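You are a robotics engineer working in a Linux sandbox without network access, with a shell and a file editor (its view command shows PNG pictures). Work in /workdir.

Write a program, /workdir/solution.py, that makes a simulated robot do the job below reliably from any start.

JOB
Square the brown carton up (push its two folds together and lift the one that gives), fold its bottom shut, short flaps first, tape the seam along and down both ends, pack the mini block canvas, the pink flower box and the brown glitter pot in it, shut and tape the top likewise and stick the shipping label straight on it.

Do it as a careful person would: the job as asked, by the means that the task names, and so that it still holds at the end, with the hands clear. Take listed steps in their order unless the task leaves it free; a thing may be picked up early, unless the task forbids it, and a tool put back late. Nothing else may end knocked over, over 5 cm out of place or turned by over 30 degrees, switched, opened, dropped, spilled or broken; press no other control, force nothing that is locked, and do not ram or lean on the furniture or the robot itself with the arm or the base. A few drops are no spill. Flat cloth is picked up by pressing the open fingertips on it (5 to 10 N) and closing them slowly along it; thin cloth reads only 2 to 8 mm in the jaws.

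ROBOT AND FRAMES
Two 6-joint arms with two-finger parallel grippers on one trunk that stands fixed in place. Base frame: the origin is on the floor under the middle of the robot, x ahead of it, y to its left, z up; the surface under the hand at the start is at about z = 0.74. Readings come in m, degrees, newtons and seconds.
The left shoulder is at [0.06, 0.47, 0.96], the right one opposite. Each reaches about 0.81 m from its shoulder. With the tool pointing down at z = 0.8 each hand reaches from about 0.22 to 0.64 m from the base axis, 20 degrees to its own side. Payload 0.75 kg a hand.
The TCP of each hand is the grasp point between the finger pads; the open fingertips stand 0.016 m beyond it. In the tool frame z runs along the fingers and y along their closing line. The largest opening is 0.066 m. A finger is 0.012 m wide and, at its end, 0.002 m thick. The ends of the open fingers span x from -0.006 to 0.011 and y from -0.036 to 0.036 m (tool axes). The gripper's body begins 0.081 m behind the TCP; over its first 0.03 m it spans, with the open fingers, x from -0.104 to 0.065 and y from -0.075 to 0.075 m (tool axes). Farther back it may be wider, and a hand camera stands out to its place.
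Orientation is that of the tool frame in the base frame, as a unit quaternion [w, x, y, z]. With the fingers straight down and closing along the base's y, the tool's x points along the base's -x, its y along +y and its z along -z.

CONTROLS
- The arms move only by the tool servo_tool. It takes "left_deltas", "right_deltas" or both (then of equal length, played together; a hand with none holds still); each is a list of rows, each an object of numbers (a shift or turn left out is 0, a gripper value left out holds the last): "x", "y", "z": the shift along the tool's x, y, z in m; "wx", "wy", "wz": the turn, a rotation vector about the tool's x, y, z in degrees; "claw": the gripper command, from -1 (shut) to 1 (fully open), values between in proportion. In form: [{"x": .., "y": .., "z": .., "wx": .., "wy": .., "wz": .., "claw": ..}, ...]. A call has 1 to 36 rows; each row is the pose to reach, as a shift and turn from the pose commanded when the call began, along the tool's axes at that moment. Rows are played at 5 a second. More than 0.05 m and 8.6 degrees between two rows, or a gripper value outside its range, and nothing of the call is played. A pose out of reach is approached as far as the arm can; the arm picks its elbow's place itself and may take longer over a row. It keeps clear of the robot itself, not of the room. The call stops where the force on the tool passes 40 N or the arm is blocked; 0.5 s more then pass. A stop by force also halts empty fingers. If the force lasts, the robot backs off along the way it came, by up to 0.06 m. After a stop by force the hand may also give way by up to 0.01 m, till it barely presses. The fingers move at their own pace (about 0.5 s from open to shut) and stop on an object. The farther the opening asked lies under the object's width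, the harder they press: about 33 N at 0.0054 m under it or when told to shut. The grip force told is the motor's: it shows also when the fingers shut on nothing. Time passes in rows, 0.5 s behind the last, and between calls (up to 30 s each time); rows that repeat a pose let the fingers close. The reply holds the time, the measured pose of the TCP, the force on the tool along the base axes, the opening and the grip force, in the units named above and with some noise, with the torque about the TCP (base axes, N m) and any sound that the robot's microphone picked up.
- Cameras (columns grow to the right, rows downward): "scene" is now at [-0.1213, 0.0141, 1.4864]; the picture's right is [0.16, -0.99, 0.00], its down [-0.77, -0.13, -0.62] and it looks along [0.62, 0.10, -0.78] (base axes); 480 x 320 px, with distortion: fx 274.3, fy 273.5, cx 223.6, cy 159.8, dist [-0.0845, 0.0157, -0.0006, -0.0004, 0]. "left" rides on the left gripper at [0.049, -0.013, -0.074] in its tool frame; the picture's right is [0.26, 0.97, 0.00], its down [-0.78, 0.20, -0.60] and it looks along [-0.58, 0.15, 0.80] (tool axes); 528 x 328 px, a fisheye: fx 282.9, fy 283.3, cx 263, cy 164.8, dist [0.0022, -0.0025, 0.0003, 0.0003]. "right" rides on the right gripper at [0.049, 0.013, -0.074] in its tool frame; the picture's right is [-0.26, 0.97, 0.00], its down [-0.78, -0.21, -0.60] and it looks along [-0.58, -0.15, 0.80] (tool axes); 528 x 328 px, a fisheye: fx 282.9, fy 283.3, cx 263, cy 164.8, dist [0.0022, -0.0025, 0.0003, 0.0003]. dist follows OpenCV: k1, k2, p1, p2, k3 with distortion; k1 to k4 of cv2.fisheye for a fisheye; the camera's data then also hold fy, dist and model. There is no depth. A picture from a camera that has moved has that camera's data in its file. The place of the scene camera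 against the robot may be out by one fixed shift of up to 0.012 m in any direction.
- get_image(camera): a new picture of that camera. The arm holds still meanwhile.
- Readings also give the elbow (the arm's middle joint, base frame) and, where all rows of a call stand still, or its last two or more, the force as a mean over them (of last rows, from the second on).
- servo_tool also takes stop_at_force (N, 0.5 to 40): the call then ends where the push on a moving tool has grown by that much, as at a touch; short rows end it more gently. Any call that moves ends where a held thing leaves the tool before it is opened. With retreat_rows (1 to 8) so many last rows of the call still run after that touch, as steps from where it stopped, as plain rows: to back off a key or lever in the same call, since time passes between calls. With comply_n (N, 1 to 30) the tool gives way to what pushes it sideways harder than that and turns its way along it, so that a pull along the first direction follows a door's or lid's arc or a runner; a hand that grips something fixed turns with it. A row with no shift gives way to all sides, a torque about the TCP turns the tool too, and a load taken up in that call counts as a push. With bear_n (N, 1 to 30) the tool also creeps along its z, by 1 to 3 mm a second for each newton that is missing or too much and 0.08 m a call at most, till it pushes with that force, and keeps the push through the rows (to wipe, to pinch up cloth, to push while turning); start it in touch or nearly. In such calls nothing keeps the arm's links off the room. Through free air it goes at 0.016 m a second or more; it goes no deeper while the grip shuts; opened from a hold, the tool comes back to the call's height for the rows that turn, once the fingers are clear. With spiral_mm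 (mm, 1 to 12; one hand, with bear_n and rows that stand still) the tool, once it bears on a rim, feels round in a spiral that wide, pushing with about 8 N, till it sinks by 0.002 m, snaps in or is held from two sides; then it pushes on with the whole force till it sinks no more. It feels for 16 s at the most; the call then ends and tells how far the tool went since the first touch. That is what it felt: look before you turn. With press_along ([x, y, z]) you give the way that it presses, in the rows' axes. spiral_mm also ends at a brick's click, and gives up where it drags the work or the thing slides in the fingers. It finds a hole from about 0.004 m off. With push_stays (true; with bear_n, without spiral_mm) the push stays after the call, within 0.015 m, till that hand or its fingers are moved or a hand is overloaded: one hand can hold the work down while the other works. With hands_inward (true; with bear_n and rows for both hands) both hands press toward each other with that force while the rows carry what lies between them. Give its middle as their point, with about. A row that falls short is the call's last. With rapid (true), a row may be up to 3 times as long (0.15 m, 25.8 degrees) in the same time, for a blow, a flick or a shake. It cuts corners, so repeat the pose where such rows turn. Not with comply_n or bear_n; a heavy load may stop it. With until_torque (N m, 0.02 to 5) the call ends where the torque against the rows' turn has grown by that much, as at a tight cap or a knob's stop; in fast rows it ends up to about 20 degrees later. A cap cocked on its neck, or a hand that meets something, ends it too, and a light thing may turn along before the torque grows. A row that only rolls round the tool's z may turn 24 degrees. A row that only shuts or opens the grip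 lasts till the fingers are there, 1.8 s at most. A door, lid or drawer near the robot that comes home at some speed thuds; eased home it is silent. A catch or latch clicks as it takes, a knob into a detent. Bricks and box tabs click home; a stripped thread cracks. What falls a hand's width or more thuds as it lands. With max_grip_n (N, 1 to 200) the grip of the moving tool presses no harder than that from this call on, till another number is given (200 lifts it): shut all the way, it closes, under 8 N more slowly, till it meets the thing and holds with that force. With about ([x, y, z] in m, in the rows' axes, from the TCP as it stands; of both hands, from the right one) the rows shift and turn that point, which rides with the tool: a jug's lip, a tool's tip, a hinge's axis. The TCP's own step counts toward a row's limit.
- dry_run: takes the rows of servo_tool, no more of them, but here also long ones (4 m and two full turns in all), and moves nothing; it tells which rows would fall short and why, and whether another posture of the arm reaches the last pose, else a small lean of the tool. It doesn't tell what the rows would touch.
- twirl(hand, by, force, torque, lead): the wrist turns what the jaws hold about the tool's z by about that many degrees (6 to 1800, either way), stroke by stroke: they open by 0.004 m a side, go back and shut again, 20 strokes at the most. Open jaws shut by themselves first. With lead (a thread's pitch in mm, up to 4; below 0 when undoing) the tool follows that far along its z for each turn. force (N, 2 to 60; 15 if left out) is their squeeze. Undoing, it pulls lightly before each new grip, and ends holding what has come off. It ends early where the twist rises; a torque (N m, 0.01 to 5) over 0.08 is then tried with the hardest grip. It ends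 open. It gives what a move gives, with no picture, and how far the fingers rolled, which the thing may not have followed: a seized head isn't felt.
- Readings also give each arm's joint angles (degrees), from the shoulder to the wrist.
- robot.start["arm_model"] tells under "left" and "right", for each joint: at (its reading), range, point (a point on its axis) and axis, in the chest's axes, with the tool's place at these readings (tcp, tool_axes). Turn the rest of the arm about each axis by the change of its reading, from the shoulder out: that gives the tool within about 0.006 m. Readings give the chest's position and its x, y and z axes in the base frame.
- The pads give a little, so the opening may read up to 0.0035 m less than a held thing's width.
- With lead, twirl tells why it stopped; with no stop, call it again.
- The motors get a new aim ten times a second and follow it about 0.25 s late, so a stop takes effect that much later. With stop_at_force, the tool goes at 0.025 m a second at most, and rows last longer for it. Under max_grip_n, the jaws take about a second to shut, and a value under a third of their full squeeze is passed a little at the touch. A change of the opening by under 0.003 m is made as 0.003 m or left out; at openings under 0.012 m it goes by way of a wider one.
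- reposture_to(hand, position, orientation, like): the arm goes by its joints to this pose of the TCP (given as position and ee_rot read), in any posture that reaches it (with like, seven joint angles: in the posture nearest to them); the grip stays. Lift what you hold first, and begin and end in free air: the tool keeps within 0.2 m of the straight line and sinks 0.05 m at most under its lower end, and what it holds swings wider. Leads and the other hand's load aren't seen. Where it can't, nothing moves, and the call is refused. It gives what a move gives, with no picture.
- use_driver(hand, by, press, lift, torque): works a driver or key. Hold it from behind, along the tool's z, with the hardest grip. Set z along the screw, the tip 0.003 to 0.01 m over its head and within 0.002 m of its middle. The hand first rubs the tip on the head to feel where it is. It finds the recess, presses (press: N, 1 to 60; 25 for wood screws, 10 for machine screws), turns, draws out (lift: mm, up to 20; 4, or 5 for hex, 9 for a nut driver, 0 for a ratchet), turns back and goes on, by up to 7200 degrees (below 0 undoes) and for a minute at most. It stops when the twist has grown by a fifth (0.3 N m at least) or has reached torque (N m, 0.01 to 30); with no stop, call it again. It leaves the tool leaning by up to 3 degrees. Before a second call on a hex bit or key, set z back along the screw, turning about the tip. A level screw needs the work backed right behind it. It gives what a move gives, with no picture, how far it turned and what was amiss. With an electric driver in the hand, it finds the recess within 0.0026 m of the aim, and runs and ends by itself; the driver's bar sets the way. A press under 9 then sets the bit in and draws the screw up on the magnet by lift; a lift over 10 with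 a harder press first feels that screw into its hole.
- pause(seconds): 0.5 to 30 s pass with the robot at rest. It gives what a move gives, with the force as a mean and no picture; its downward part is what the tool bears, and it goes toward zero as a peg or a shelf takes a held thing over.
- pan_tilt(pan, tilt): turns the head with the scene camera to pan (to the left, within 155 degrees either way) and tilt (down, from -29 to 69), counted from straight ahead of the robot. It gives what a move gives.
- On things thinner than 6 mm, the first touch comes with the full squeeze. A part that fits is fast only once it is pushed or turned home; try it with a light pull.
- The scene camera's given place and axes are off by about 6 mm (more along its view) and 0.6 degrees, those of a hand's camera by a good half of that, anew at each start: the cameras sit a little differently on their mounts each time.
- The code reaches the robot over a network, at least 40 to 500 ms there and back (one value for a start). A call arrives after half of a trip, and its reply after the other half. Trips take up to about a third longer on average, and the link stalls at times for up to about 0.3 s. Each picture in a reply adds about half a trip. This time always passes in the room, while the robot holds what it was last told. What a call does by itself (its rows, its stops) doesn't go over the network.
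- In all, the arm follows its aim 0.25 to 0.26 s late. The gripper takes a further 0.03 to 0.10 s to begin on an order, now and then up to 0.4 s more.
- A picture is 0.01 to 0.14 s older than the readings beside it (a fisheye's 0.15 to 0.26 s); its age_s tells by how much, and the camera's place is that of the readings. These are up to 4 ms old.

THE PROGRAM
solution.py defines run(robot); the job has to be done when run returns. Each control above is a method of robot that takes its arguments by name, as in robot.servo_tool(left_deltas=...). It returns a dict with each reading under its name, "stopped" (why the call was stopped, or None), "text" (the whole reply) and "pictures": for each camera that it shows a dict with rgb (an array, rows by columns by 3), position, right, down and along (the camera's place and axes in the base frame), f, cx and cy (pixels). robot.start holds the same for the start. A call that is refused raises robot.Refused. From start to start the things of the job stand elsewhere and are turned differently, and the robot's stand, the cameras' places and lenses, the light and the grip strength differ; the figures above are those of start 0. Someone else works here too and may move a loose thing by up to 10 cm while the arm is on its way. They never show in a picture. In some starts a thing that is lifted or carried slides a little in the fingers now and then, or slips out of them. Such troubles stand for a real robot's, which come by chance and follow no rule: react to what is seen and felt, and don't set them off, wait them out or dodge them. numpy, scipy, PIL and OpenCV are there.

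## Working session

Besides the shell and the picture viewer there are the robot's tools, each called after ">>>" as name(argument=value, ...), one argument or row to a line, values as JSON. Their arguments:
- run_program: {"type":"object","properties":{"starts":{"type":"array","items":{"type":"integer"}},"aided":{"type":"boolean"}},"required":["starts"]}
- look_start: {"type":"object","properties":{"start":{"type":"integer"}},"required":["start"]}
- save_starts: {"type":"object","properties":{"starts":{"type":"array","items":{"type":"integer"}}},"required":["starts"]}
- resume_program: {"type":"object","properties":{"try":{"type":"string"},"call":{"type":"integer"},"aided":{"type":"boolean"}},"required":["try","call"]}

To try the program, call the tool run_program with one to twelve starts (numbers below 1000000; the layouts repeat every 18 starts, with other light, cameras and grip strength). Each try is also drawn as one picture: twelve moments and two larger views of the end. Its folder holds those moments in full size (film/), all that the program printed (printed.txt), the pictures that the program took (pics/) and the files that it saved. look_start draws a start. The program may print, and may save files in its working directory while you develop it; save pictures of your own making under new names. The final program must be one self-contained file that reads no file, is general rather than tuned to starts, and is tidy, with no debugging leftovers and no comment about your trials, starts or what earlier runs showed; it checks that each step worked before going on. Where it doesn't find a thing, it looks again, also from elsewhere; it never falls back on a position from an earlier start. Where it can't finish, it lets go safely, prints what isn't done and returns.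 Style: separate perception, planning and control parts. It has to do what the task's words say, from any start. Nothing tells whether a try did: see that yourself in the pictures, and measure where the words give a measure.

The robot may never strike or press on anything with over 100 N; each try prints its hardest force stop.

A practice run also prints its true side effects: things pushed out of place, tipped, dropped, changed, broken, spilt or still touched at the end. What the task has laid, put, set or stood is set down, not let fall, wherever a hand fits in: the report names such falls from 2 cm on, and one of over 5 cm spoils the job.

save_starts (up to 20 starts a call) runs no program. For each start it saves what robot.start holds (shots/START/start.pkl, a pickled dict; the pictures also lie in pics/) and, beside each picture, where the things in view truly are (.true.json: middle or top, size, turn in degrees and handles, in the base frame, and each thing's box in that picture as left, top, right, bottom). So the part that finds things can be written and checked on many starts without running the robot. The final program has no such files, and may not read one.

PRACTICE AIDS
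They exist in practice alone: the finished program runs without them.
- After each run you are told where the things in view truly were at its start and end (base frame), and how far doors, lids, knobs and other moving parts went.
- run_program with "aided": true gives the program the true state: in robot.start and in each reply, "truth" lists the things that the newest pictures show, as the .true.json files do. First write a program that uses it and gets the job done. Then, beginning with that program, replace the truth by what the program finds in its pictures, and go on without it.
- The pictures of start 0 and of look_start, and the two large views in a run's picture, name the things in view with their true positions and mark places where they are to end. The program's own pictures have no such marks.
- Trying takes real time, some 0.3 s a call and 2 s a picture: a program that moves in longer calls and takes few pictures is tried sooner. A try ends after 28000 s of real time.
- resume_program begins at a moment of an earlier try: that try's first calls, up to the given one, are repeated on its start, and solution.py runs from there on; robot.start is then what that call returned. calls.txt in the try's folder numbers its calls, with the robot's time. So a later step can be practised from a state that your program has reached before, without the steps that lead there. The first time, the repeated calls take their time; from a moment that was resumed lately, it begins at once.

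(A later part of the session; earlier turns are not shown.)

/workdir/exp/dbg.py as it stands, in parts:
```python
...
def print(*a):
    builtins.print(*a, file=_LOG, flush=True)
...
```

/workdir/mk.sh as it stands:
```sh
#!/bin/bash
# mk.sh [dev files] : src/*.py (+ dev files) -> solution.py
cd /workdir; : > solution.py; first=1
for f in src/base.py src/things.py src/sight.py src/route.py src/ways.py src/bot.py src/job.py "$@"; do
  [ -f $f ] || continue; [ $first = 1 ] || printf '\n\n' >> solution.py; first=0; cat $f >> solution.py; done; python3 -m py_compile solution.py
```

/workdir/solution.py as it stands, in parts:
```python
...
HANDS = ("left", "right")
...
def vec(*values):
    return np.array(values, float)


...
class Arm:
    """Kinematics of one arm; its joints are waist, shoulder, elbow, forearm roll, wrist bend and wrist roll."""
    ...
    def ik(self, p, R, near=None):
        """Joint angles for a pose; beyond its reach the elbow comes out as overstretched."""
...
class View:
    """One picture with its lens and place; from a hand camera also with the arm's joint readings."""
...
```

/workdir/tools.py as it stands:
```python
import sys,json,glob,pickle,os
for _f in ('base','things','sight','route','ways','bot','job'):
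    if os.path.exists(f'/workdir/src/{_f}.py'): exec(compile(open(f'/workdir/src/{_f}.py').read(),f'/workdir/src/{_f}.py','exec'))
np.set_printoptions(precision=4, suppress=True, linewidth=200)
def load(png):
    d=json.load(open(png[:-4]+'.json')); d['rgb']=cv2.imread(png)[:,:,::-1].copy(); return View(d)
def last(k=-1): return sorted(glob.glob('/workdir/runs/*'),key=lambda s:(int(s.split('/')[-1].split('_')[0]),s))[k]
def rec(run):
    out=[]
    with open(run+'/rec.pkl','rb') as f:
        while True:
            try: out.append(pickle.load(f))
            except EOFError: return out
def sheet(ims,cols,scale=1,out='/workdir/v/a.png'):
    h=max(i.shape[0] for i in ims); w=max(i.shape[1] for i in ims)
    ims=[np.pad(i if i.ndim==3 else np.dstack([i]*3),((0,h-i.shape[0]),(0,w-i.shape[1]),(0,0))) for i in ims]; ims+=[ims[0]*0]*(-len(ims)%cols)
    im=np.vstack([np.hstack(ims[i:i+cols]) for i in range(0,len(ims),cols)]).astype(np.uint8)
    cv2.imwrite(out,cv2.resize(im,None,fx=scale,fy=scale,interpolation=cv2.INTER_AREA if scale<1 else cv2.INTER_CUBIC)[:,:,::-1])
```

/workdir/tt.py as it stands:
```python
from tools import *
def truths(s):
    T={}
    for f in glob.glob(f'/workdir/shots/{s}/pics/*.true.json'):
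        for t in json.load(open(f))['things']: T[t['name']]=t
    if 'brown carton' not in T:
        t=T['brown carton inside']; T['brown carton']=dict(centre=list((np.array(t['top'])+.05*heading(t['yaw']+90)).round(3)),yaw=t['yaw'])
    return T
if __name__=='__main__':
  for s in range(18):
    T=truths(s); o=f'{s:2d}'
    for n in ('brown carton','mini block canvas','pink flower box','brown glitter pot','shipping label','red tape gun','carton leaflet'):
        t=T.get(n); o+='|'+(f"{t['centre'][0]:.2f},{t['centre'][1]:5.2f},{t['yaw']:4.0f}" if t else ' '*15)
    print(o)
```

>>> run_program(
  starts=[0,1,2,3,4,5,6,7,8],
  aided=true,
)

```text
start 0: the program ran to its end; ended at 87 s after 50 calls; force stops 0; side effects: none; picture: runs/071_start0/film.png
truly, at the start (base frame, m): brown carton middle [0.422, -0.118, 0.742], turned -86.0 degrees; mini block canvas middle [0.333, 0.07, 0.757], turned -72.0 degrees; brown carton inside top [0.373, -0.122, 0.823], turned -86.0 degrees; pink flower box middle [0.364, 0.203, 0.757], turned -141.0 degrees; brown glitter pot middle [0.497, 0.037, 0.76], turned -92.0 degrees; shipping label middle [0.49, 0.184, 0.815], turned -94.0 degrees; label feeder middle [0.516, 0.182, 0.777], turned -94.0 degrees; brown carton back bottom flap middle [0.339, -0.285, 0.751], turned to 0.0 degrees (shut 90.0, open 0.0); brown carton left bottom flap middle [0.328, -0.095, 0.748], turned to 0.0 degrees (shut 90.0, open 0.0); brown carton back wall middle [0.435, -0.278, 0.751], turned to 178.0 degrees (shut 90.0, open 0.0); brown carton left wall middle [0.42, -0.088, 0.748], turned to 2.0 degrees (shut 90.0, open 0.0); brown carton front bottom flap middle [0.326, -0.125, 0.742], turned to 0.0 degrees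 (shut 90.0, open 0.0); brown carton back top flap middle [0.531, -0.27, 0.751], turned to 0.0 degrees (shut 90.0, open 0.0); brown carton left top flap middle [0.512, -0.081, 0.748], turned to 0.0 degrees (shut 90.0, open 0.0); brown carton front top flap middle [0.518, -0.111, 0.742], turned to 0.0 degrees (shut 90.0, open 0.0); carton leaflet middle [0.728, -0.132, 0.873], turned -94.0 degrees
truly, at the end (base frame, m): brown carton middle [0.422, -0.118, 0.742], turned -86.0 degrees; mini block canvas middle [0.333, 0.07, 0.757], turned -72.0 degrees; brown carton inside top [0.373, -0.122, 0.823], turned -86.0 degrees; pink flower box middle [0.364, 0.203, 0.757], turned -141.0 degrees; brown glitter pot middle [0.497, 0.037, 0.76], turned -92.0 degrees; shipping label middle [0.49, 0.184, 0.815], turned -94.0 degrees; label feeder middle [0.516, 0.182, 0.777], turned -94.0 degrees; brown carton right bottom flap middle [0.345, -0.315, 0.745], turned to -0.0 degrees (shut 90.0, open 0.0); brown carton back bottom flap middle [0.339, -0.285, 0.751], turned to 0.0 degrees (shut 90.0, open 0.0); red tape gun middle [0.531, -0.47, 0.769], turned -4.0 degrees; brown carton right wall middle [0.437, -0.308, 0.745], turned to 2.0 degrees (shut 90.0, open 0.0); brown carton back wall middle [0.435, -0.278, 0.751], turned to 178.0 degrees (shut 90.0, open 0.0); brown carton back top flap middle [0.531, -0.27, 0.751], turned to 0.0 degrees (shut 90.0, open 0.0)
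truly, parts that move: brown carton back bottom flap turns from 90 (shut) to 0 (open) degrees: 0 at the start, 0 to 0 on the way, 0 at the end; brown carton left bottom flap turns from 90 (shut) to 0 (open) degrees: 0 at the start, 0 to 0 on the way, 0 at the end; brown carton back wall turns from 90 (shut) to 0 (open) degrees: 178 at the start, 178 to 178 on the way, 178 at the end; brown carton left wall turns from 90 (shut) to 0 (open) degrees: 2 at the start, 2 to 2 on the way, 2 at the end; brown carton front bottom flap turns from 90 (shut) to 0 (open) degrees: 0 at the start, 0 to 0 on the way, 0 at the end; brown carton back top flap turns from 90 (shut) to 0 (open) degrees: 0 at the start, 0 to 0 on the way, 0 at the end; brown carton left top flap turns from 90 (shut) to 0 (open) degrees: 0 at the start, 0 to 0 on the way, 0 at the end; brown carton front top flap turns from 90 (shut) to 0 (open) degrees: 0 at the start, 0 to 0 on the way, 0 at the end

start 1: the program ran to its end; ended at 87 s after 50 calls; force stops 0; side effects: none; picture: runs/071_start1/film.png
truly, at the start (base frame, m): brown carton middle [0.413, -0.122, 0.742], turned -94.0 degrees; mini block canvas middle [0.299, 0.066, 0.757], turned -100.0 degrees; brown carton inside top [0.364, -0.119, 0.823], turned -94.0 degrees; pink flower box middle [0.326, 0.215, 0.757], turned 162.0 degrees; brown glitter pot middle [0.41, 0.093, 0.76], turned -62.0 degrees; shipping label middle [0.556, 0.093, 0.815], turned -69.0 degrees; brown carton left bottom flap middle [0.323, -0.086, 0.748], turned to 0.0 degrees (shut 90.0, open 0.0); brown carton front bottom flap middle [0.317, -0.116, 0.742], turned to 0.0 degrees (shut 90.0, open 0.0); brown carton left wall middle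 [0.415, -0.092, 0.748], turned to 2.0 degrees (shut 90.0, open 0.0); label feeder middle [0.58, 0.102, 0.777], turned -69.0 degrees; brown carton back bottom flap middle [0.306, -0.275, 0.751], turned to 0.0 degrees (shut 90.0, open 0.0); brown carton back wall middle [0.402, -0.282, 0.751], turned to 178.0 degrees (shut 90.0, open 0.0); brown carton left top flap middle [0.507, -0.099, 0.748], turned to 0.0 degrees (shut 90.0, open 0.0); brown carton front top flap middle [0.509, -0.129, 0.742], turned to 0.0 degrees (shut 90.0, open 0.0); brown carton back top flap middle [0.498, -0.288, 0.751], turned to 0.0 degrees (shut 90.0, open 0.0); carton leaflet middle [0.667, -0.206, 0.873], turned -90.0 degrees
truly, at the end (base frame, m): brown carton middle [0.413, -0.122, 0.742], turned -94.0 degrees; mini block canvas middle [0.299, 0.066, 0.757], turned -100.0 degrees; brown carton inside top [0.364, -0.119, 0.823], turned -94.0 degrees; pink flower box middle [0.326, 0.215, 0.757], turned 162.0 degrees; brown glitter pot middle [0.41, 0.093, 0.76], turned -62.0 degrees; shipping label middle [0.556, 0.093, 0.815], turned -69.0 degrees; red tape gun middle [0.406, -0.531, 0.769], turned 13.0 degrees; brown carton right bottom flap middle [0.307, -0.305, 0.745], turned to -0.0 degrees (shut 90.0, open 0.0); brown carton right wall middle [0.4, -0.312, 0.745], turned to 2.0 degrees (shut 90.0, open 0.0); brown carton back bottom flap middle [0.306, -0.275, 0.751], turned to 0.0 degrees (shut 90.0, open 0.0); brown carton back wall middle [0.402, -0.282, 0.751], turned to 178.0 degrees (shut 90.0, open 0.0); brown carton right top flap middle [0.492, -0.318, 0.745], turned to -0.0 degrees (shut 90.0, open 0.0); brown carton back top flap middle [0.498, -0.288, 0.751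], turned to 0.0 degrees (shut 90.0, open 0.0); label feeder middle [0.58, 0.102, 0.777], turned -69.0 degrees
truly, parts that move: brown carton left bottom flap turns from 90 (shut) to 0 (open) degrees: 0 at the start, 0 to 0 on the way, 0 at the end; brown carton front bottom flap turns from 90 (shut) to 0 (open) degrees: 0 at the start, 0 to 0 on the way, 0 at the end; brown carton left wall turns from 90 (shut) to 0 (open) degrees: 2 at the start, 2 to 2 on the way, 2 at the end; brown carton back bottom flap turns from 90 (shut) to 0 (open) degrees: 0 at the start, 0 to 0 on the way, 0 at the end; brown carton back wall turns from 90 (shut) to 0 (open) degrees: 178 at the start, 178 to 178 on the way, 178 at the end; brown carton left top flap turns from 90 (shut) to 0 (open) degrees: 0 at the start, 0 to 0 on the way, 0 at the end; brown carton front top flap turns from 90 (shut) to 0 (open) degrees: 0 at the start, 0 to 0 on the way, 0 at the end; brown carton back top flap turns from 90 (shut) to 0 (open) degrees: 0 at the start, 0 to 0 on the way, 0 at the end

start 2: the program ran to its end; ended at 79 s after 49 calls; force stops 0; side effects: none; picture: runs/071_start2/film.png
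truly, at the start (base frame, m): brown carton middle [0.442, -0.074, 0.742], turned -91.0 degrees; mini block canvas middle [0.443, 0.182, 0.757], turned -56.0 degrees; brown carton inside top [0.392, -0.073, 0.823], turned -91.0 degrees; pink flower box middle [0.431, 0.28, 0.757], turned 92.0 degrees; brown glitter pot middle [0.541, 0.116, 0.76], turned 159.0 degrees; shipping label middle [0.549, 0.256, 0.815], turned -94.0 degrees; brown carton left bottom flap middle [0.35, -0.042, 0.748], turned to 0.0 degrees (shut 90.0, open 0.0); brown carton front bottom flap middle [0.346, -0.072, 0.742], turned to 0.0 degrees (shut 90.0, open 0.0); brown carton left wall middle [0.442, -0.044, 0.748], turned to 2.0 degrees (shut 90.0, open 0.0); brown carton back bottom flap middle [0.342, -0.232, 0.751], turned to 0.0 degrees (shut 90.0, open 0.0); brown carton back wall middle [0.439, -0.234, 0.751], turned to 178.0 degrees (shut 90.0, open 0.0); brown carton left top flap middle [0.535, -0.046, 0.748], turned to 0.0 degrees (shut 90.0, open 0.0); brown carton front top flap middle [0.538, -0.076, 0.742], turned to 0.0 degrees (shut 90.0, open 0.0); brown carton back top flap middle [0.535, -0.236, 0.751], turned to 0.0 degrees (shut 90.0, open 0.0); label feeder middle [0.575, 0.254, 0.777], turned -94.0 degrees; carton leaflet middle [0.715, -0.061, 0.873], turned -95.0 degrees
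truly, at the end (base frame, m): brown carton middle [0.442, -0.074, 0.742], turned -91.0 degrees; mini block canvas middle [0.443, 0.182, 0.757], turned -56.0 degrees; brown carton inside top [0.392, -0.073, 0.823], turned -91.0 degrees; pink flower box middle [0.431, 0.28, 0.757], turned 92.0 degrees; brown glitter pot middle [0.541, 0.116, 0.76], turned 159.0 degrees; shipping label middle [0.549, 0.256, 0.815], turned -94.0 degrees; label feeder middle [0.575, 0.254, 0.777], turned -94.0 degrees; red tape gun middle [0.539, -0.426, 0.769], turned 3.0 degrees; brown carton right bottom flap middle [0.346, -0.262, 0.745], turned to -0.0 degrees (shut 90.0, open 0.0); brown carton back bottom flap middle [0.342, -0.232, 0.751], turned to 0.0 degrees (shut 90.0, open 0.0); brown carton right wall middle [0.438, -0.264, 0.745], turned to 2.0 degrees (shut 90.0, open 0.0); brown carton back wall middle [0.439, -0.234, 0.751], turned to 178.0 degrees (shut 90.0, open 0.0); brown carton right top flap middle [0.53, -0.266, 0.745], turned to -0.0 degrees (shut 90.0, open 0.0); brown carton left bottom flap middle [0.35, -0.042, 0.748], turned to 0.0 degrees (shut 90.0, open 0.0); brown carton back top flap middle [0.535, -0.236, 0.751], turned to 0.0 degrees (shut 90.0, open 0.0); brown carton left wall middle [0.442, -0.044, 0.748], turned to 2.0 degrees (shut 90.0, open 0.0)
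truly, parts that move: brown carton left bottom flap turns from 90 (shut) to 0 (open) degrees: 0 at the start, 0 to 0 on the way, 0 at the end; brown carton front bottom flap turns from 90 (shut) to 0 (open) degrees: 0 at the start, 0 to 0 on the way, 0 at the end; brown carton left wall turns from 90 (shut) to 0 (open) degrees: 2 at the start, 2 to 2 on the way, 2 at the end; brown carton back bottom flap turns from 90 (shut) to 0 (open) degrees: 0 at the start, 0 to 0 on the way, 0 at the end; brown carton back wall turns from 90 (shut) to 0 (open) degrees: 178 at the start, 178 to 178 on the way, 178 at the end; brown carton left top flap turns from 90 (shut) to 0 (open) degrees: 0 at the start, 0 to 0 on the way, 0 at the end; brown carton front top flap turns from 90 (shut) to 0 (open) degrees: 0 at the start, 0 to 0 on the way, 0 at the end; brown carton back top flap turns from 90 (shut) to 0 (open) degrees: 0 at the start, 0 to 0 on the way, 0 at the end

start 3: the program ran to its end; ended at 103 s after 50 calls; force stops 0; side effects: none; picture: runs/071_start3/film.png
truly, at the start (base frame, m): brown carton middle [0.385, -0.14, 0.742], turned -90.0 degrees; mini block canvas middle [0.3, 0.05, 0.757], turned -87.0 degrees; brown carton inside top [0.335, -0.14, 0.823], turned -90.0 degrees; pink flower box middle [0.321, 0.221, 0.757], turned 178.0 degrees; brown glitter pot middle [0.404, 0.107, 0.76], turned -8.0 degrees; shipping label middle [0.495, 0.125, 0.815], turned -90.0 degrees; label feeder middle [0.521, 0.125, 0.777], turned -90.0 degrees; brown carton left bottom flap middle [0.293, -0.11, 0.748], turned to 0.0 degrees (shut 90.0, open 0.0); brown carton front bottom flap middle [0.289, -0.14, 0.742], turned to 0.0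 degrees (shut 90.0, open 0.0); brown carton left wall middle [0.385, -0.11, 0.748], turned to 2.0 degrees (shut 90.0, open 0.0); brown carton back bottom flap middle [0.289, -0.3, 0.751], turned to 0.0 degrees (shut 90.0, open 0.0); brown carton back wall middle [0.385, -0.3, 0.751], turned to 178.0 degrees (shut 90.0, open 0.0); brown carton left top flap middle [0.477, -0.11, 0.748], turned to 0.0 degrees (shut 90.0, open 0.0); brown carton front top flap middle [0.481, -0.14, 0.742], turned to 0.0 degrees (shut 90.0, open 0.0); brown carton back top flap middle [0.481, -0.3, 0.751], turned to 0.0 degrees (shut 90.0, open 0.0)
truly, at the end (base frame, m): brown carton middle [0.385, -0.14, 0.742], turned -90.0 degrees; mini block canvas middle [0.3, 0.05, 0.757], turned -87.0 degrees; brown carton inside top [0.335, -0.14, 0.823], turned -90.0 degrees; pink flower box middle [0.321, 0.221, 0.757], turned 178.0 degrees; brown glitter pot middle [0.404, 0.107, 0.76], turned -8.0 degrees; shipping label middle [0.495, 0.125, 0.815], turned -90.0 degrees; red tape gun middle [0.414, -0.561, 0.769], turned 10.0 degrees; brown carton right bottom flap middle [0.293, -0.33, 0.745], turned to -0.0 degrees (shut 90.0, open 0.0); brown carton right wall middle [0.385, -0.33, 0.745], turned to 2.0 degrees (shut 90.0, open 0.0); brown carton back bottom flap middle [0.289, -0.3, 0.751], turned to 0.0 degrees (shut 90.0, open 0.0); brown carton back wall middle [0.385, -0.3, 0.751], turned to 178.0 degrees (shut 90.0, open 0.0); label feeder middle [0.521, 0.125, 0.777], turned -90.0 degrees; brown carton back top flap middle [0.481, -0.3, 0.751], turned to 0.0 degrees (shut 90.0, open 0.0)
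truly, parts that move: brown carton left bottom flap turns from 90 (shut) to 0 (open) degrees: 0 at the start, 0 to 0 on the way, 0 at the end; brown carton front bottom flap turns from 90 (shut) to 0 (open) degrees: 0 at the start, 0 to 0 on the way, 0 at the end; brown carton left wall turns from 90 (shut) to 0 (open) degrees: 2 at the start, 2 to 2 on the way, 2 at the end; brown carton back bottom flap turns from 90 (shut) to 0 (open) degrees: 0 at the start, 0 to 0 on the way, 0 at the end; brown carton back wall turns from 90 (shut) to 0 (open) degrees: 178 at the start, 178 to 178 on the way, 178 at the end; brown carton left top flap turns from 90 (shut) to 0 (open) degrees: 0 at the start, 0 to 0 on the way, 0 at the end; brown carton front top flap turns from 90 (shut) to 0 (open) degrees: 0 at the start, 0 to 0 on the way, 0 at the end; brown carton back top flap turns from 90 (shut) to 0 (open) degrees: 0 at the start, 0 to 0 on the way, 0 at the end

start 4: the program ran to its end; ended at 79 s after 46 calls; force stops 0; side effects: none; picture: runs/071_start4/film.png
truly, at the start (base frame, m): brown carton middle [0.485, -0.19, 0.742], turned -90.0 degrees; mini block canvas middle [0.368, -0.006, 0.757], turned -172.0 degrees; brown carton inside top [0.435, -0.19, 0.823], turned -90.0 degrees; pink flower box middle [0.5, 0.171, 0.757], turned -3.0 degrees; brown glitter pot middle [0.449, -0.041, 0.76], turned 13.0 degrees; shipping label middle [0.595, 0.075, 0.815], turned -90.0 degrees; brown carton back bottom flap middle [0.389, -0.35, 0.751], turned to 0.0 degrees (shut 90.0, open 0.0); brown carton back wall middle [0.485, -0.35, 0.751], turned to 178.0 degrees (shut 90.0, open 0.0); brown carton front bottom flap middle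 [0.389, -0.19, 0.742], turned to 0.0 degrees (shut 90.0, open 0.0); brown carton left bottom flap middle [0.393, -0.16, 0.748], turned to 0.0 degrees (shut 90.0, open 0.0); brown carton left wall middle [0.485, -0.16, 0.748], turned to 2.0 degrees (shut 90.0, open 0.0); brown carton back top flap middle [0.581, -0.35, 0.751], turned to 0.0 degrees (shut 90.0, open 0.0); brown carton front top flap middle [0.581, -0.19, 0.742], turned to 0.0 degrees (shut 90.0, open 0.0); brown carton left top flap middle [0.577, -0.16, 0.748], turned to 0.0 degrees (shut 90.0, open 0.0); label feeder middle [0.621, 0.075, 0.777], turned -90.0 degrees; red tape gun middle [0.514, -0.611, 0.769], turned 10.0 degrees
truly, at the end (base frame, m): brown carton middle [0.485, -0.19, 0.742], turned -90.0 degrees; mini block canvas middle [0.368, -0.006, 0.757], turned -172.0 degrees; brown carton inside top [0.435, -0.19, 0.823], turned -90.0 degrees; pink flower box middle [0.5, 0.171, 0.757], turned -3.0 degrees; brown glitter pot middle [0.449, -0.041, 0.76], turned 13.0 degrees; shipping label middle [0.595, 0.075, 0.815], turned -90.0 degrees; brown carton back bottom flap middle [0.389, -0.35, 0.751], turned to 0.0 degrees (shut 90.0, open 0.0); brown carton back wall middle [0.485, -0.35, 0.751], turned to 178.0 degrees (shut 90.0, open 0.0); red tape gun middle [0.514, -0.611, 0.769], turned 10.0 degrees; brown carton back top flap middle [0.581, -0.35, 0.751], turned to 0.0 degrees (shut 90.0, open 0.0); brown carton front bottom flap middle [0.389, -0.19, 0.742], turned to 0.0 degrees (shut 90.0, open 0.0); brown carton left bottom flap middle [0.393, -0.16, 0.748], turned to 0.0 degrees (shut 90.0, open 0.0)
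truly, parts that move: brown carton back bottom flap turns from 90 (shut) to 0 (open) degrees: 0 at the start, 0 to 0 on the way, 0 at the end; brown carton back wall turns from 90 (shut) to 0 (open) degrees: 178 at the start, 178 to 178 on the way, 178 at the end; brown carton front bottom flap turns from 90 (shut) to 0 (open) degrees: 0 at the start, 0 to 0 on the way, 0 at the end; brown carton left bottom flap turns from 90 (shut) to 0 (open) degrees: 0 at the start, 0 to 0 on the way, 0 at the end; brown carton left wall turns from 90 (shut) to 0 (open) degrees: 2 at the start, 2 to 2 on the way, 2 at the end; brown carton back top flap turns from 90 (shut) to 0 (open) degrees: 0 at the start, 0 to 0 on the way, 0 at the end; brown carton front top flap turns from 90 (shut) to 0 (open) degrees: 0 at the start, 0 to 0 on the way, 0 at the end; brown carton left top flap turns from 90 (shut) to 0 (open) degrees: 0 at the start, 0 to 0 on the way, 0 at the end

start 5: the program ran to its end; ended at 85 s after 50 calls; force stops 0; side effects: none; picture: runs/071_start5/film.png
truly, at the start (base frame, m): brown carton middle [0.394, -0.133, 0.742], turned -96.0 degrees; mini block canvas middle [0.339, 0.051, 0.757], turned -9.0 degrees; brown carton inside top [0.344, -0.128, 0.823], turned -96.0 degrees; pink flower box middle [0.368, 0.184, 0.757], turned 142.0 degrees; brown glitter pot middle [0.496, 0.029, 0.76], turned 166.0 degrees; shipping label middle [0.578, 0.176, 0.815], turned -83.0 degrees; label feeder middle [0.604, 0.179, 0.777], turned -83.0 degrees; brown carton left bottom flap middle [0.305, -0.094, 0.748], turned to 0.0 degrees (shut 90.0, open 0.0); brown carton front bottom flap middle [0.298, -0.123, 0.742], turned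 to 0.0 degrees (shut 90.0, open 0.0); brown carton left wall middle [0.397, -0.103, 0.748], turned to 2.0 degrees (shut 90.0, open 0.0); brown carton back bottom flap middle [0.281, -0.282, 0.751], turned to 0.0 degrees (shut 90.0, open 0.0); brown carton back wall middle [0.377, -0.292, 0.751], turned to 178.0 degrees (shut 90.0, open 0.0); brown carton left top flap middle [0.489, -0.113, 0.748], turned to 0.0 degrees (shut 90.0, open 0.0); brown carton front top flap middle [0.489, -0.143, 0.742], turned to 0.0 degrees (shut 90.0, open 0.0); brown carton back top flap middle [0.473, -0.302, 0.751], turned to 0.0 degrees (shut 90.0, open 0.0); carton leaflet middle [0.691, -0.123, 0.873], turned -90.0 degrees
truly, at the end (base frame, m): brown carton middle [0.394, -0.133, 0.742], turned -96.0 degrees; mini block canvas middle [0.339, 0.051, 0.757], turned -9.0 degrees; brown carton inside top [0.344, -0.128, 0.823], turned -96.0 degrees; pink flower box middle [0.368, 0.184, 0.757], turned 142.0 degrees; brown glitter pot middle [0.496, 0.029, 0.76], turned 166.0 degrees; shipping label middle [0.578, 0.176, 0.815], turned -83.0 degrees; red tape gun middle [0.448, -0.487, 0.769], turned 15.0 degrees; brown carton right wall middle [0.374, -0.322, 0.745], turned to 2.0 degrees (shut 90.0, open 0.0); brown carton right bottom flap middle [0.282, -0.313, 0.745], turned to -0.0 degrees (shut 90.0, open 0.0); brown carton back wall middle [0.377, -0.292, 0.751], turned to 178.0 degrees (shut 90.0, open 0.0); brown carton back bottom flap middle [0.281, -0.282, 0.751], turned to 0.0 degrees (shut 90.0, open 0.0); brown carton right top flap middle [0.466, -0.332, 0.745], turned to -0.0 degrees (shut 90.0, open 0.0); brown carton back top flap middle [0.473, -0.302,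 0.751], turned to 0.0 degrees (shut 90.0, open 0.0); label feeder middle [0.604, 0.179, 0.777], turned -83.0 degrees
truly, parts that move: brown carton left bottom flap turns from 90 (shut) to 0 (open) degrees: 0 at the start, 0 to 0 on the way, 0 at the end; brown carton front bottom flap turns from 90 (shut) to 0 (open) degrees: 0 at the start, 0 to 0 on the way, 0 at the end; brown carton left wall turns from 90 (shut) to 0 (open) degrees: 2 at the start, 2 to 2 on the way, 2 at the end; brown carton back bottom flap turns from 90 (shut) to 0 (open) degrees: 0 at the start, 0 to 0 on the way, 0 at the end; brown carton back wall turns from 90 (shut) to 0 (open) degrees: 178 at the start, 178 to 178 on the way, 178 at the end; brown carton left top flap turns from 90 (shut) to 0 (open) degrees: 0 at the start, 0 to 0 on the way, 0 at the end; brown carton front top flap turns from 90 (shut) to 0 (open) degrees: 0 at the start, 0 to 0 on the way, 0 at the end; brown carton back top flap turns from 90 (shut) to 0 (open) degrees: 0 at the start, 0 to 0 on the way, 0 at the end

start 6: the program ran to its end; ended at 88 s after 47 calls; force stops 0; side effects: none; picture: runs/071_start6/film.png
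truly, at the start (base frame, m): brown carton middle [0.375, -0.004, 0.742], turned -90.0 degrees; mini block canvas middle [0.35, 0.185, 0.757], turned 127.0 degrees; brown carton inside top [0.326, -0.004, 0.823], turned -90.0 degrees; pink flower box middle [0.322, 0.303, 0.757], turned -160.0 degrees; brown glitter pot middle [0.572, 0.075, 0.76], turned 75.0 degrees; shipping label middle [0.581, 0.219, 0.815], turned -87.0 degrees; brown carton left wall middle [0.375, 0.026, 0.748], turned to 2.0 degrees (shut 90.0, open 0.0); brown carton front bottom flap middle [0.279, -0.004, 0.742], turned to 0.0 degrees (shut 90.0, open 0.0); brown carton left bottom flap middle [0.283, 0.026, 0.748], turned to 0.0 degrees (shut 90.0, open 0.0); brown carton back wall middle [0.377, -0.164, 0.751], turned to 178.0 degrees (shut 90.0, open 0.0); brown carton back bottom flap middle [0.28, -0.164, 0.751], turned to 0.0 degrees (shut 90.0, open 0.0); label feeder middle [0.607, 0.22, 0.777], turned -87.0 degrees; brown carton left top flap middle [0.468, 0.027, 0.748], turned to 0.0 degrees (shut 90.0, open 0.0); brown carton front top flap middle [0.472, -0.003, 0.742], turned to 0.0 degrees (shut 90.0, open 0.0); brown carton back top flap middle [0.473, -0.163, 0.751], turned to 0.0 degrees (shut 90.0, open 0.0); red tape gun middle [0.472, -0.401, 0.769], turned 4.0 degrees
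truly, at the end (base frame, m): brown carton middle [0.375, -0.004, 0.742], turned -90.0 degrees; mini block canvas middle [0.35, 0.185, 0.757], turned 127.0 degrees; brown carton inside top [0.326, -0.004, 0.823], turned -90.0 degrees; pink flower box middle [0.322, 0.303, 0.757], turned -160.0 degrees; brown glitter pot middle [0.572, 0.075, 0.76], turned 75.0 degrees; shipping label middle [0.581, 0.219, 0.815], turned -87.0 degrees; red tape gun middle [0.472, -0.401, 0.769], turned 4.0 degrees; brown carton left bottom flap middle [0.283, 0.026, 0.748], turned to 0.0 degrees (shut 90.0, open 0.0); brown carton left wall middle [0.375, 0.026, 0.748], turned to 2.0 degrees (shut 90.0, open 0.0); label feeder middle [0.607, 0.22, 0.777], turned -87.0 degrees; brown carton front bottom flap middle [0.279, -0.004, 0.742], turned to 0.0 degrees (shut 90.0, open 0.0); brown carton left top flap middle [0.468, 0.027, 0.748], turned to 0.0 degrees (shut 90.0, open 0.0); brown carton right bottom flap middle [0.284, -0.194, 0.745], turned to -0.0 degrees (shut 90.0, open 0.0); brown carton right wall middle [0.377, -0.194, 0.745], turned to 2.0 degrees (shut 90.0, open 0.0); brown carton back bottom flap middle [0.28, -0.164, 0.751], turned to 0.0 degrees (shut 90.0, open 0.0); brown carton front top flap middle [0.472, -0.003, 0.742], turned to 0.0 degrees (shut 90.0, open 0.0)
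truly, parts that move: brown carton left wall turns from 90 (shut) to 0 (open) degrees: 2 at the start, 2 to 2 on the way, 2 at the end; brown carton front bottom flap turns from 90 (shut) to 0 (open) degrees: 0 at the start, 0 to 0 on the way, 0 at the end; brown carton left bottom flap turns from 90 (shut) to 0 (open) degrees: 0 at the start, 0 to 0 on the way, 0 at the end; brown carton back wall turns from 90 (shut) to 0 (open) degrees: 178 at the start, 178 to 178 on the way, 178 at the end; brown carton back bottom flap turns from 90 (shut) to 0 (open) degrees: 0 at the start, 0 to 0 on the way, 0 at the end; brown carton left top flap turns from 90 (shut) to 0 (open) degrees: 0 at the start, 0 to 0 on the way, 0 at the end; brown carton front top flap turns from 90 (shut) to 0 (open) degrees: 0 at the start, 0 to 0 on the way, 0 at the end; brown carton back top flap turns from 90 (shut) to 0 (open) degrees: 0 at the start, 0 to 0 on the way, 0 at the end

start 7: the program ran to its end; ended at 86 s after 50 calls; force stops 0; side effects: none; picture: runs/071_start7/film.png
truly, at the start (base frame, m): brown carton middle [0.435, -0.122, 0.742], turned -97.0 degrees; mini block canvas middle [0.516, 0.05, 0.757], turned -101.0 degrees; brown carton inside top [0.386, -0.116, 0.823], turned -97.0 degrees; pink flower box middle [0.45, 0.194, 0.757], turned 22.0 degrees; brown glitter pot middle [0.358, 0.074, 0.76], turned -139.0 degrees; shipping label middle [0.584, 0.172, 0.815], turned -79.0 degrees; brown carton front bottom flap middle [0.34, -0.11, 0.742], turned to 0.0 degrees (shut 90.0, open 0.0); brown carton back bottom flap middle [0.319, -0.268, 0.751], turned to 0.0 degrees (shut 90.0, open 0.0); brown carton back wall middle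 [0.414, -0.281, 0.751], turned to 178.0 degrees (shut 90.0, open 0.0); brown carton left bottom flap middle [0.347, -0.08, 0.748], turned to 0.0 degrees (shut 90.0, open 0.0); brown carton left wall middle [0.439, -0.093, 0.748], turned to 2.0 degrees (shut 90.0, open 0.0); brown carton front top flap middle [0.531, -0.135, 0.742], turned to 0.0 degrees (shut 90.0, open 0.0); brown carton left top flap middle [0.531, -0.105, 0.748], turned to 0.0 degrees (shut 90.0, open 0.0); brown carton back top flap middle [0.51, -0.293, 0.751], turned to 0.0 degrees (shut 90.0, open 0.0); label feeder middle [0.61, 0.177, 0.777], turned -79.0 degrees; carton leaflet middle [0.723, -0.143, 0.873], turned -82.0 degrees
truly, at the end (base frame, m): brown carton middle [0.435, -0.122, 0.742], turned -97.0 degrees; mini block canvas middle [0.516, 0.05, 0.757], turned -101.0 degrees; brown carton inside top [0.386, -0.116, 0.823], turned -97.0 degrees; pink flower box middle [0.45, 0.194, 0.757], turned 22.0 degrees; brown glitter pot middle [0.358, 0.074, 0.76], turned -139.0 degrees; shipping label middle [0.584, 0.172, 0.815], turned -79.0 degrees; red tape gun middle [0.472, -0.489, 0.769], turned 6.0 degrees; brown carton right bottom flap middle [0.319, -0.299, 0.745], turned to -0.0 degrees (shut 90.0, open 0.0); brown carton right wall middle [0.41, -0.311, 0.745], turned to 2.0 degrees (shut 90.0, open 0.0); brown carton back bottom flap middle [0.319, -0.268, 0.751], turned to 0.0 degrees (shut 90.0, open 0.0); brown carton back wall middle [0.414, -0.281, 0.751], turned to 178.0 degrees (shut 90.0, open 0.0); brown carton right top flap middle [0.502, -0.323, 0.745], turned to -0.0 degrees (shut 90.0, open 0.0); brown carton back top flap middle [0.51, -0.293, 0.751], turned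 to 0.0 degrees (shut 90.0, open 0.0); label feeder middle [0.61, 0.177, 0.777], turned -79.0 degrees
truly, parts that move: brown carton front bottom flap turns from 90 (shut) to 0 (open) degrees: 0 at the start, 0 to 0 on the way, 0 at the end; brown carton back bottom flap turns from 90 (shut) to 0 (open) degrees: 0 at the start, 0 to 0 on the way, 0 at the end; brown carton back wall turns from 90 (shut) to 0 (open) degrees: 178 at the start, 178 to 178 on the way, 178 at the end; brown carton left bottom flap turns from 90 (shut) to 0 (open) degrees: 0 at the start, 0 to 0 on the way, 0 at the end; brown carton left wall turns from 90 (shut) to 0 (open) degrees: 2 at the start, 2 to 2 on the way, 2 at the end; brown carton front top flap turns from 90 (shut) to 0 (open) degrees: 0 at the start, 0 to 0 on the way, 0 at the end; brown carton left top flap turns from 90 (shut) to 0 (open) degrees: 0 at the start, 0 to 0 on the way, 0 at the end; brown carton back top flap turns from 90 (shut) to 0 (open) degrees: 0 at the start, 0 to 0 on the way, 0 at the end

start 8: the program ran to its end; ended at 92 s after 48 calls; force stops 0; side effects: none; picture: runs/071_start8/film.png
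truly, at the start (base frame, m): brown carton middle [0.398, -0.131, 0.742], turned -56.0 degrees; mini block canvas middle [0.378, 0.075, 0.757], turned 105.0 degrees; brown carton inside top [0.357, -0.159, 0.823], turned -56.0 degrees; pink flower box middle [0.366, 0.199, 0.757], turned 122.0 degrees; brown glitter pot middle [0.486, 0.058, 0.76], turned -24.0 degrees; shipping label middle [0.595, 0.144, 0.815], turned -64.0 degrees; brown carton left top flap middle [0.458, -0.055, 0.748], turned to 0.0 degrees (shut 90.0, open 0.0); brown carton left bottom flap middle [0.305, -0.158, 0.748], turned to 0.0 degrees (shut 90.0, open 0.0); brown carton left wall middle [0.382, -0.106, 0.748], turned to 2.0 degrees (shut 90.0, open 0.0); brown carton front bottom flap middle [0.318, -0.185, 0.742], turned to 0.0 degrees (shut 90.0, open 0.0); brown carton front top flap middle [0.478, -0.078, 0.742], turned to 0.0 degrees (shut 90.0, open 0.0); brown carton back bottom flap middle [0.407, -0.318, 0.751], turned to 0.0 degrees (shut 90.0, open 0.0); label feeder middle [0.618, 0.155, 0.777], turned -64.0 degrees; brown carton back wall middle [0.487, -0.264, 0.751], turned to 178.0 degrees (shut 90.0, open 0.0); brown carton back top flap middle [0.567, -0.211, 0.751], turned to 0.0 degrees (shut 90.0, open 0.0)
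truly, at the end (base frame, m): brown carton middle [0.398, -0.131, 0.742], turned -56.0 degrees; mini block canvas middle [0.378, 0.075, 0.757], turned 105.0 degrees; brown carton inside top [0.357, -0.159, 0.823], turned -56.0 degrees; pink flower box middle [0.366, 0.199, 0.757], turned 122.0 degrees; brown glitter pot middle [0.486, 0.058, 0.76], turned -24.0 degrees; shipping label middle [0.595, 0.144, 0.815], turned -64.0 degrees; red tape gun middle [0.478, -0.475, 0.769], turned 7.0 degrees; brown carton right bottom flap middle [0.427, -0.341, 0.745], turned to -0.0 degrees (shut 90.0, open 0.0); brown carton back bottom flap middle [0.407, -0.318, 0.751], turned to 0.0 degrees (shut 90.0, open 0.0); brown carton back wall middle [0.487, -0.264, 0.751], turned to 178.0 degrees (shut 90.0, open 0.0); label feeder middle [0.618, 0.155, 0.777], turned -64.0 degrees; brown carton front bottom flap middle [0.318, -0.185, 0.742], turned to 0.0 degrees (shut 90.0, open 0.0); brown carton left bottom flap middle [0.305, -0.158, 0.748], turned to 0.0 degrees (shut 90.0, open 0.0)
truly, parts that move: brown carton left top flap turns from 90 (shut) to 0 (open) degrees: 0 at the start, 0 to 0 on the way, 0 at the end; brown carton left bottom flap turns from 90 (shut) to 0 (open) degrees: 0 at the start, 0 to 0 on the way, 0 at the end; brown carton left wall turns from 90 (shut) to 0 (open) degrees: 2 at the start, 2 to 2 on the way, 2 at the end; brown carton front bottom flap turns from 90 (shut) to 0 (open) degrees: 0 at the start, 0 to 0 on the way, 0 at the end; brown carton front top flap turns from 90 (shut) to 0 (open) degrees: 0 at the start, 0 to 0 on the way, 0 at the end; brown carton back bottom flap turns from 90 (shut) to 0 (open) degrees: 0 at the start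, 0 to 0 on the way, 0 at the end; brown carton back wall turns from 90 (shut) to 0 (open) degrees: 178 at the start, 178 to 178 on the way, 178 at the end; brown carton back top flap turns from 90 (shut) to 0 (open) degrees: 0 at the start, 0 to 0 on the way, 0 at the end
```

```bash
cd /workdir
cat runs/071_start*/log.txt | cut -c1-140; cat > data.py <<'E'
from tools import *
def pics(run):
    """[(tag, camera, View, truth)], all truth"""
    out=[]; now={}; tag=None; T={}; arms={h:Arm(h) for h in HANDS}
    for n,k,o in rec(run):
        if n=='note': tag=o[0]; continue
        now.update(o); t={x['name']:x for x in o.get('truth') or []}
        for a,x in t.items(): T.setdefault(a,x)
        if n=='get_image':
            c=k['camera']; q=None
            if c in HANDS:
                near=vec(*now[c+'_joint angles'])[[0,1,3,4,5,6]]; w,x,y,z=now[c+'_ee_rot']
                q=arms[c].ik(vec(*now[c+'_position']),Rotation.from_quat([x,y,z,w]).as_matrix(),near)
                if np.abs(q-near).max()>.5: q=near
            out.append((tag,c,View(o['pictures'][c],q),t)); tag=None
    return out,T
E
python3 - <<'E'
from data import *
P,T=pics('runs/071_start4'); print([(t,c) for t,c,_,_ in P]); sheet([v.rgb for _,_,v,_ in P],5,.72)
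E
```

```text
go left [0.326 0.215 0.865] 2 dq 0 [ 36.  11. 118.  19.  49. -84.] [ 36.  11. 118.  19.  49. -85.]
[('first', 'scene'), ('calib', 'right'), ('calib', 'right'), ('calib', 'right'), ('calib', 'right'), ('calib', 'right'), ('calib', 'right'), ('gun high', 'right'), ('gun low', 'right'), ('calib', 'left'), ('calib', 'left'), ('calib', 'left'), ('calib', 'left'), ('calib', 'left'), ('calib', 'left'), ('mini block canvas', 'left'), ('pink flower box', 'left'), ('brown glitter pot', 'left'), ('label', 'left'), ('last', 'scene')]
```

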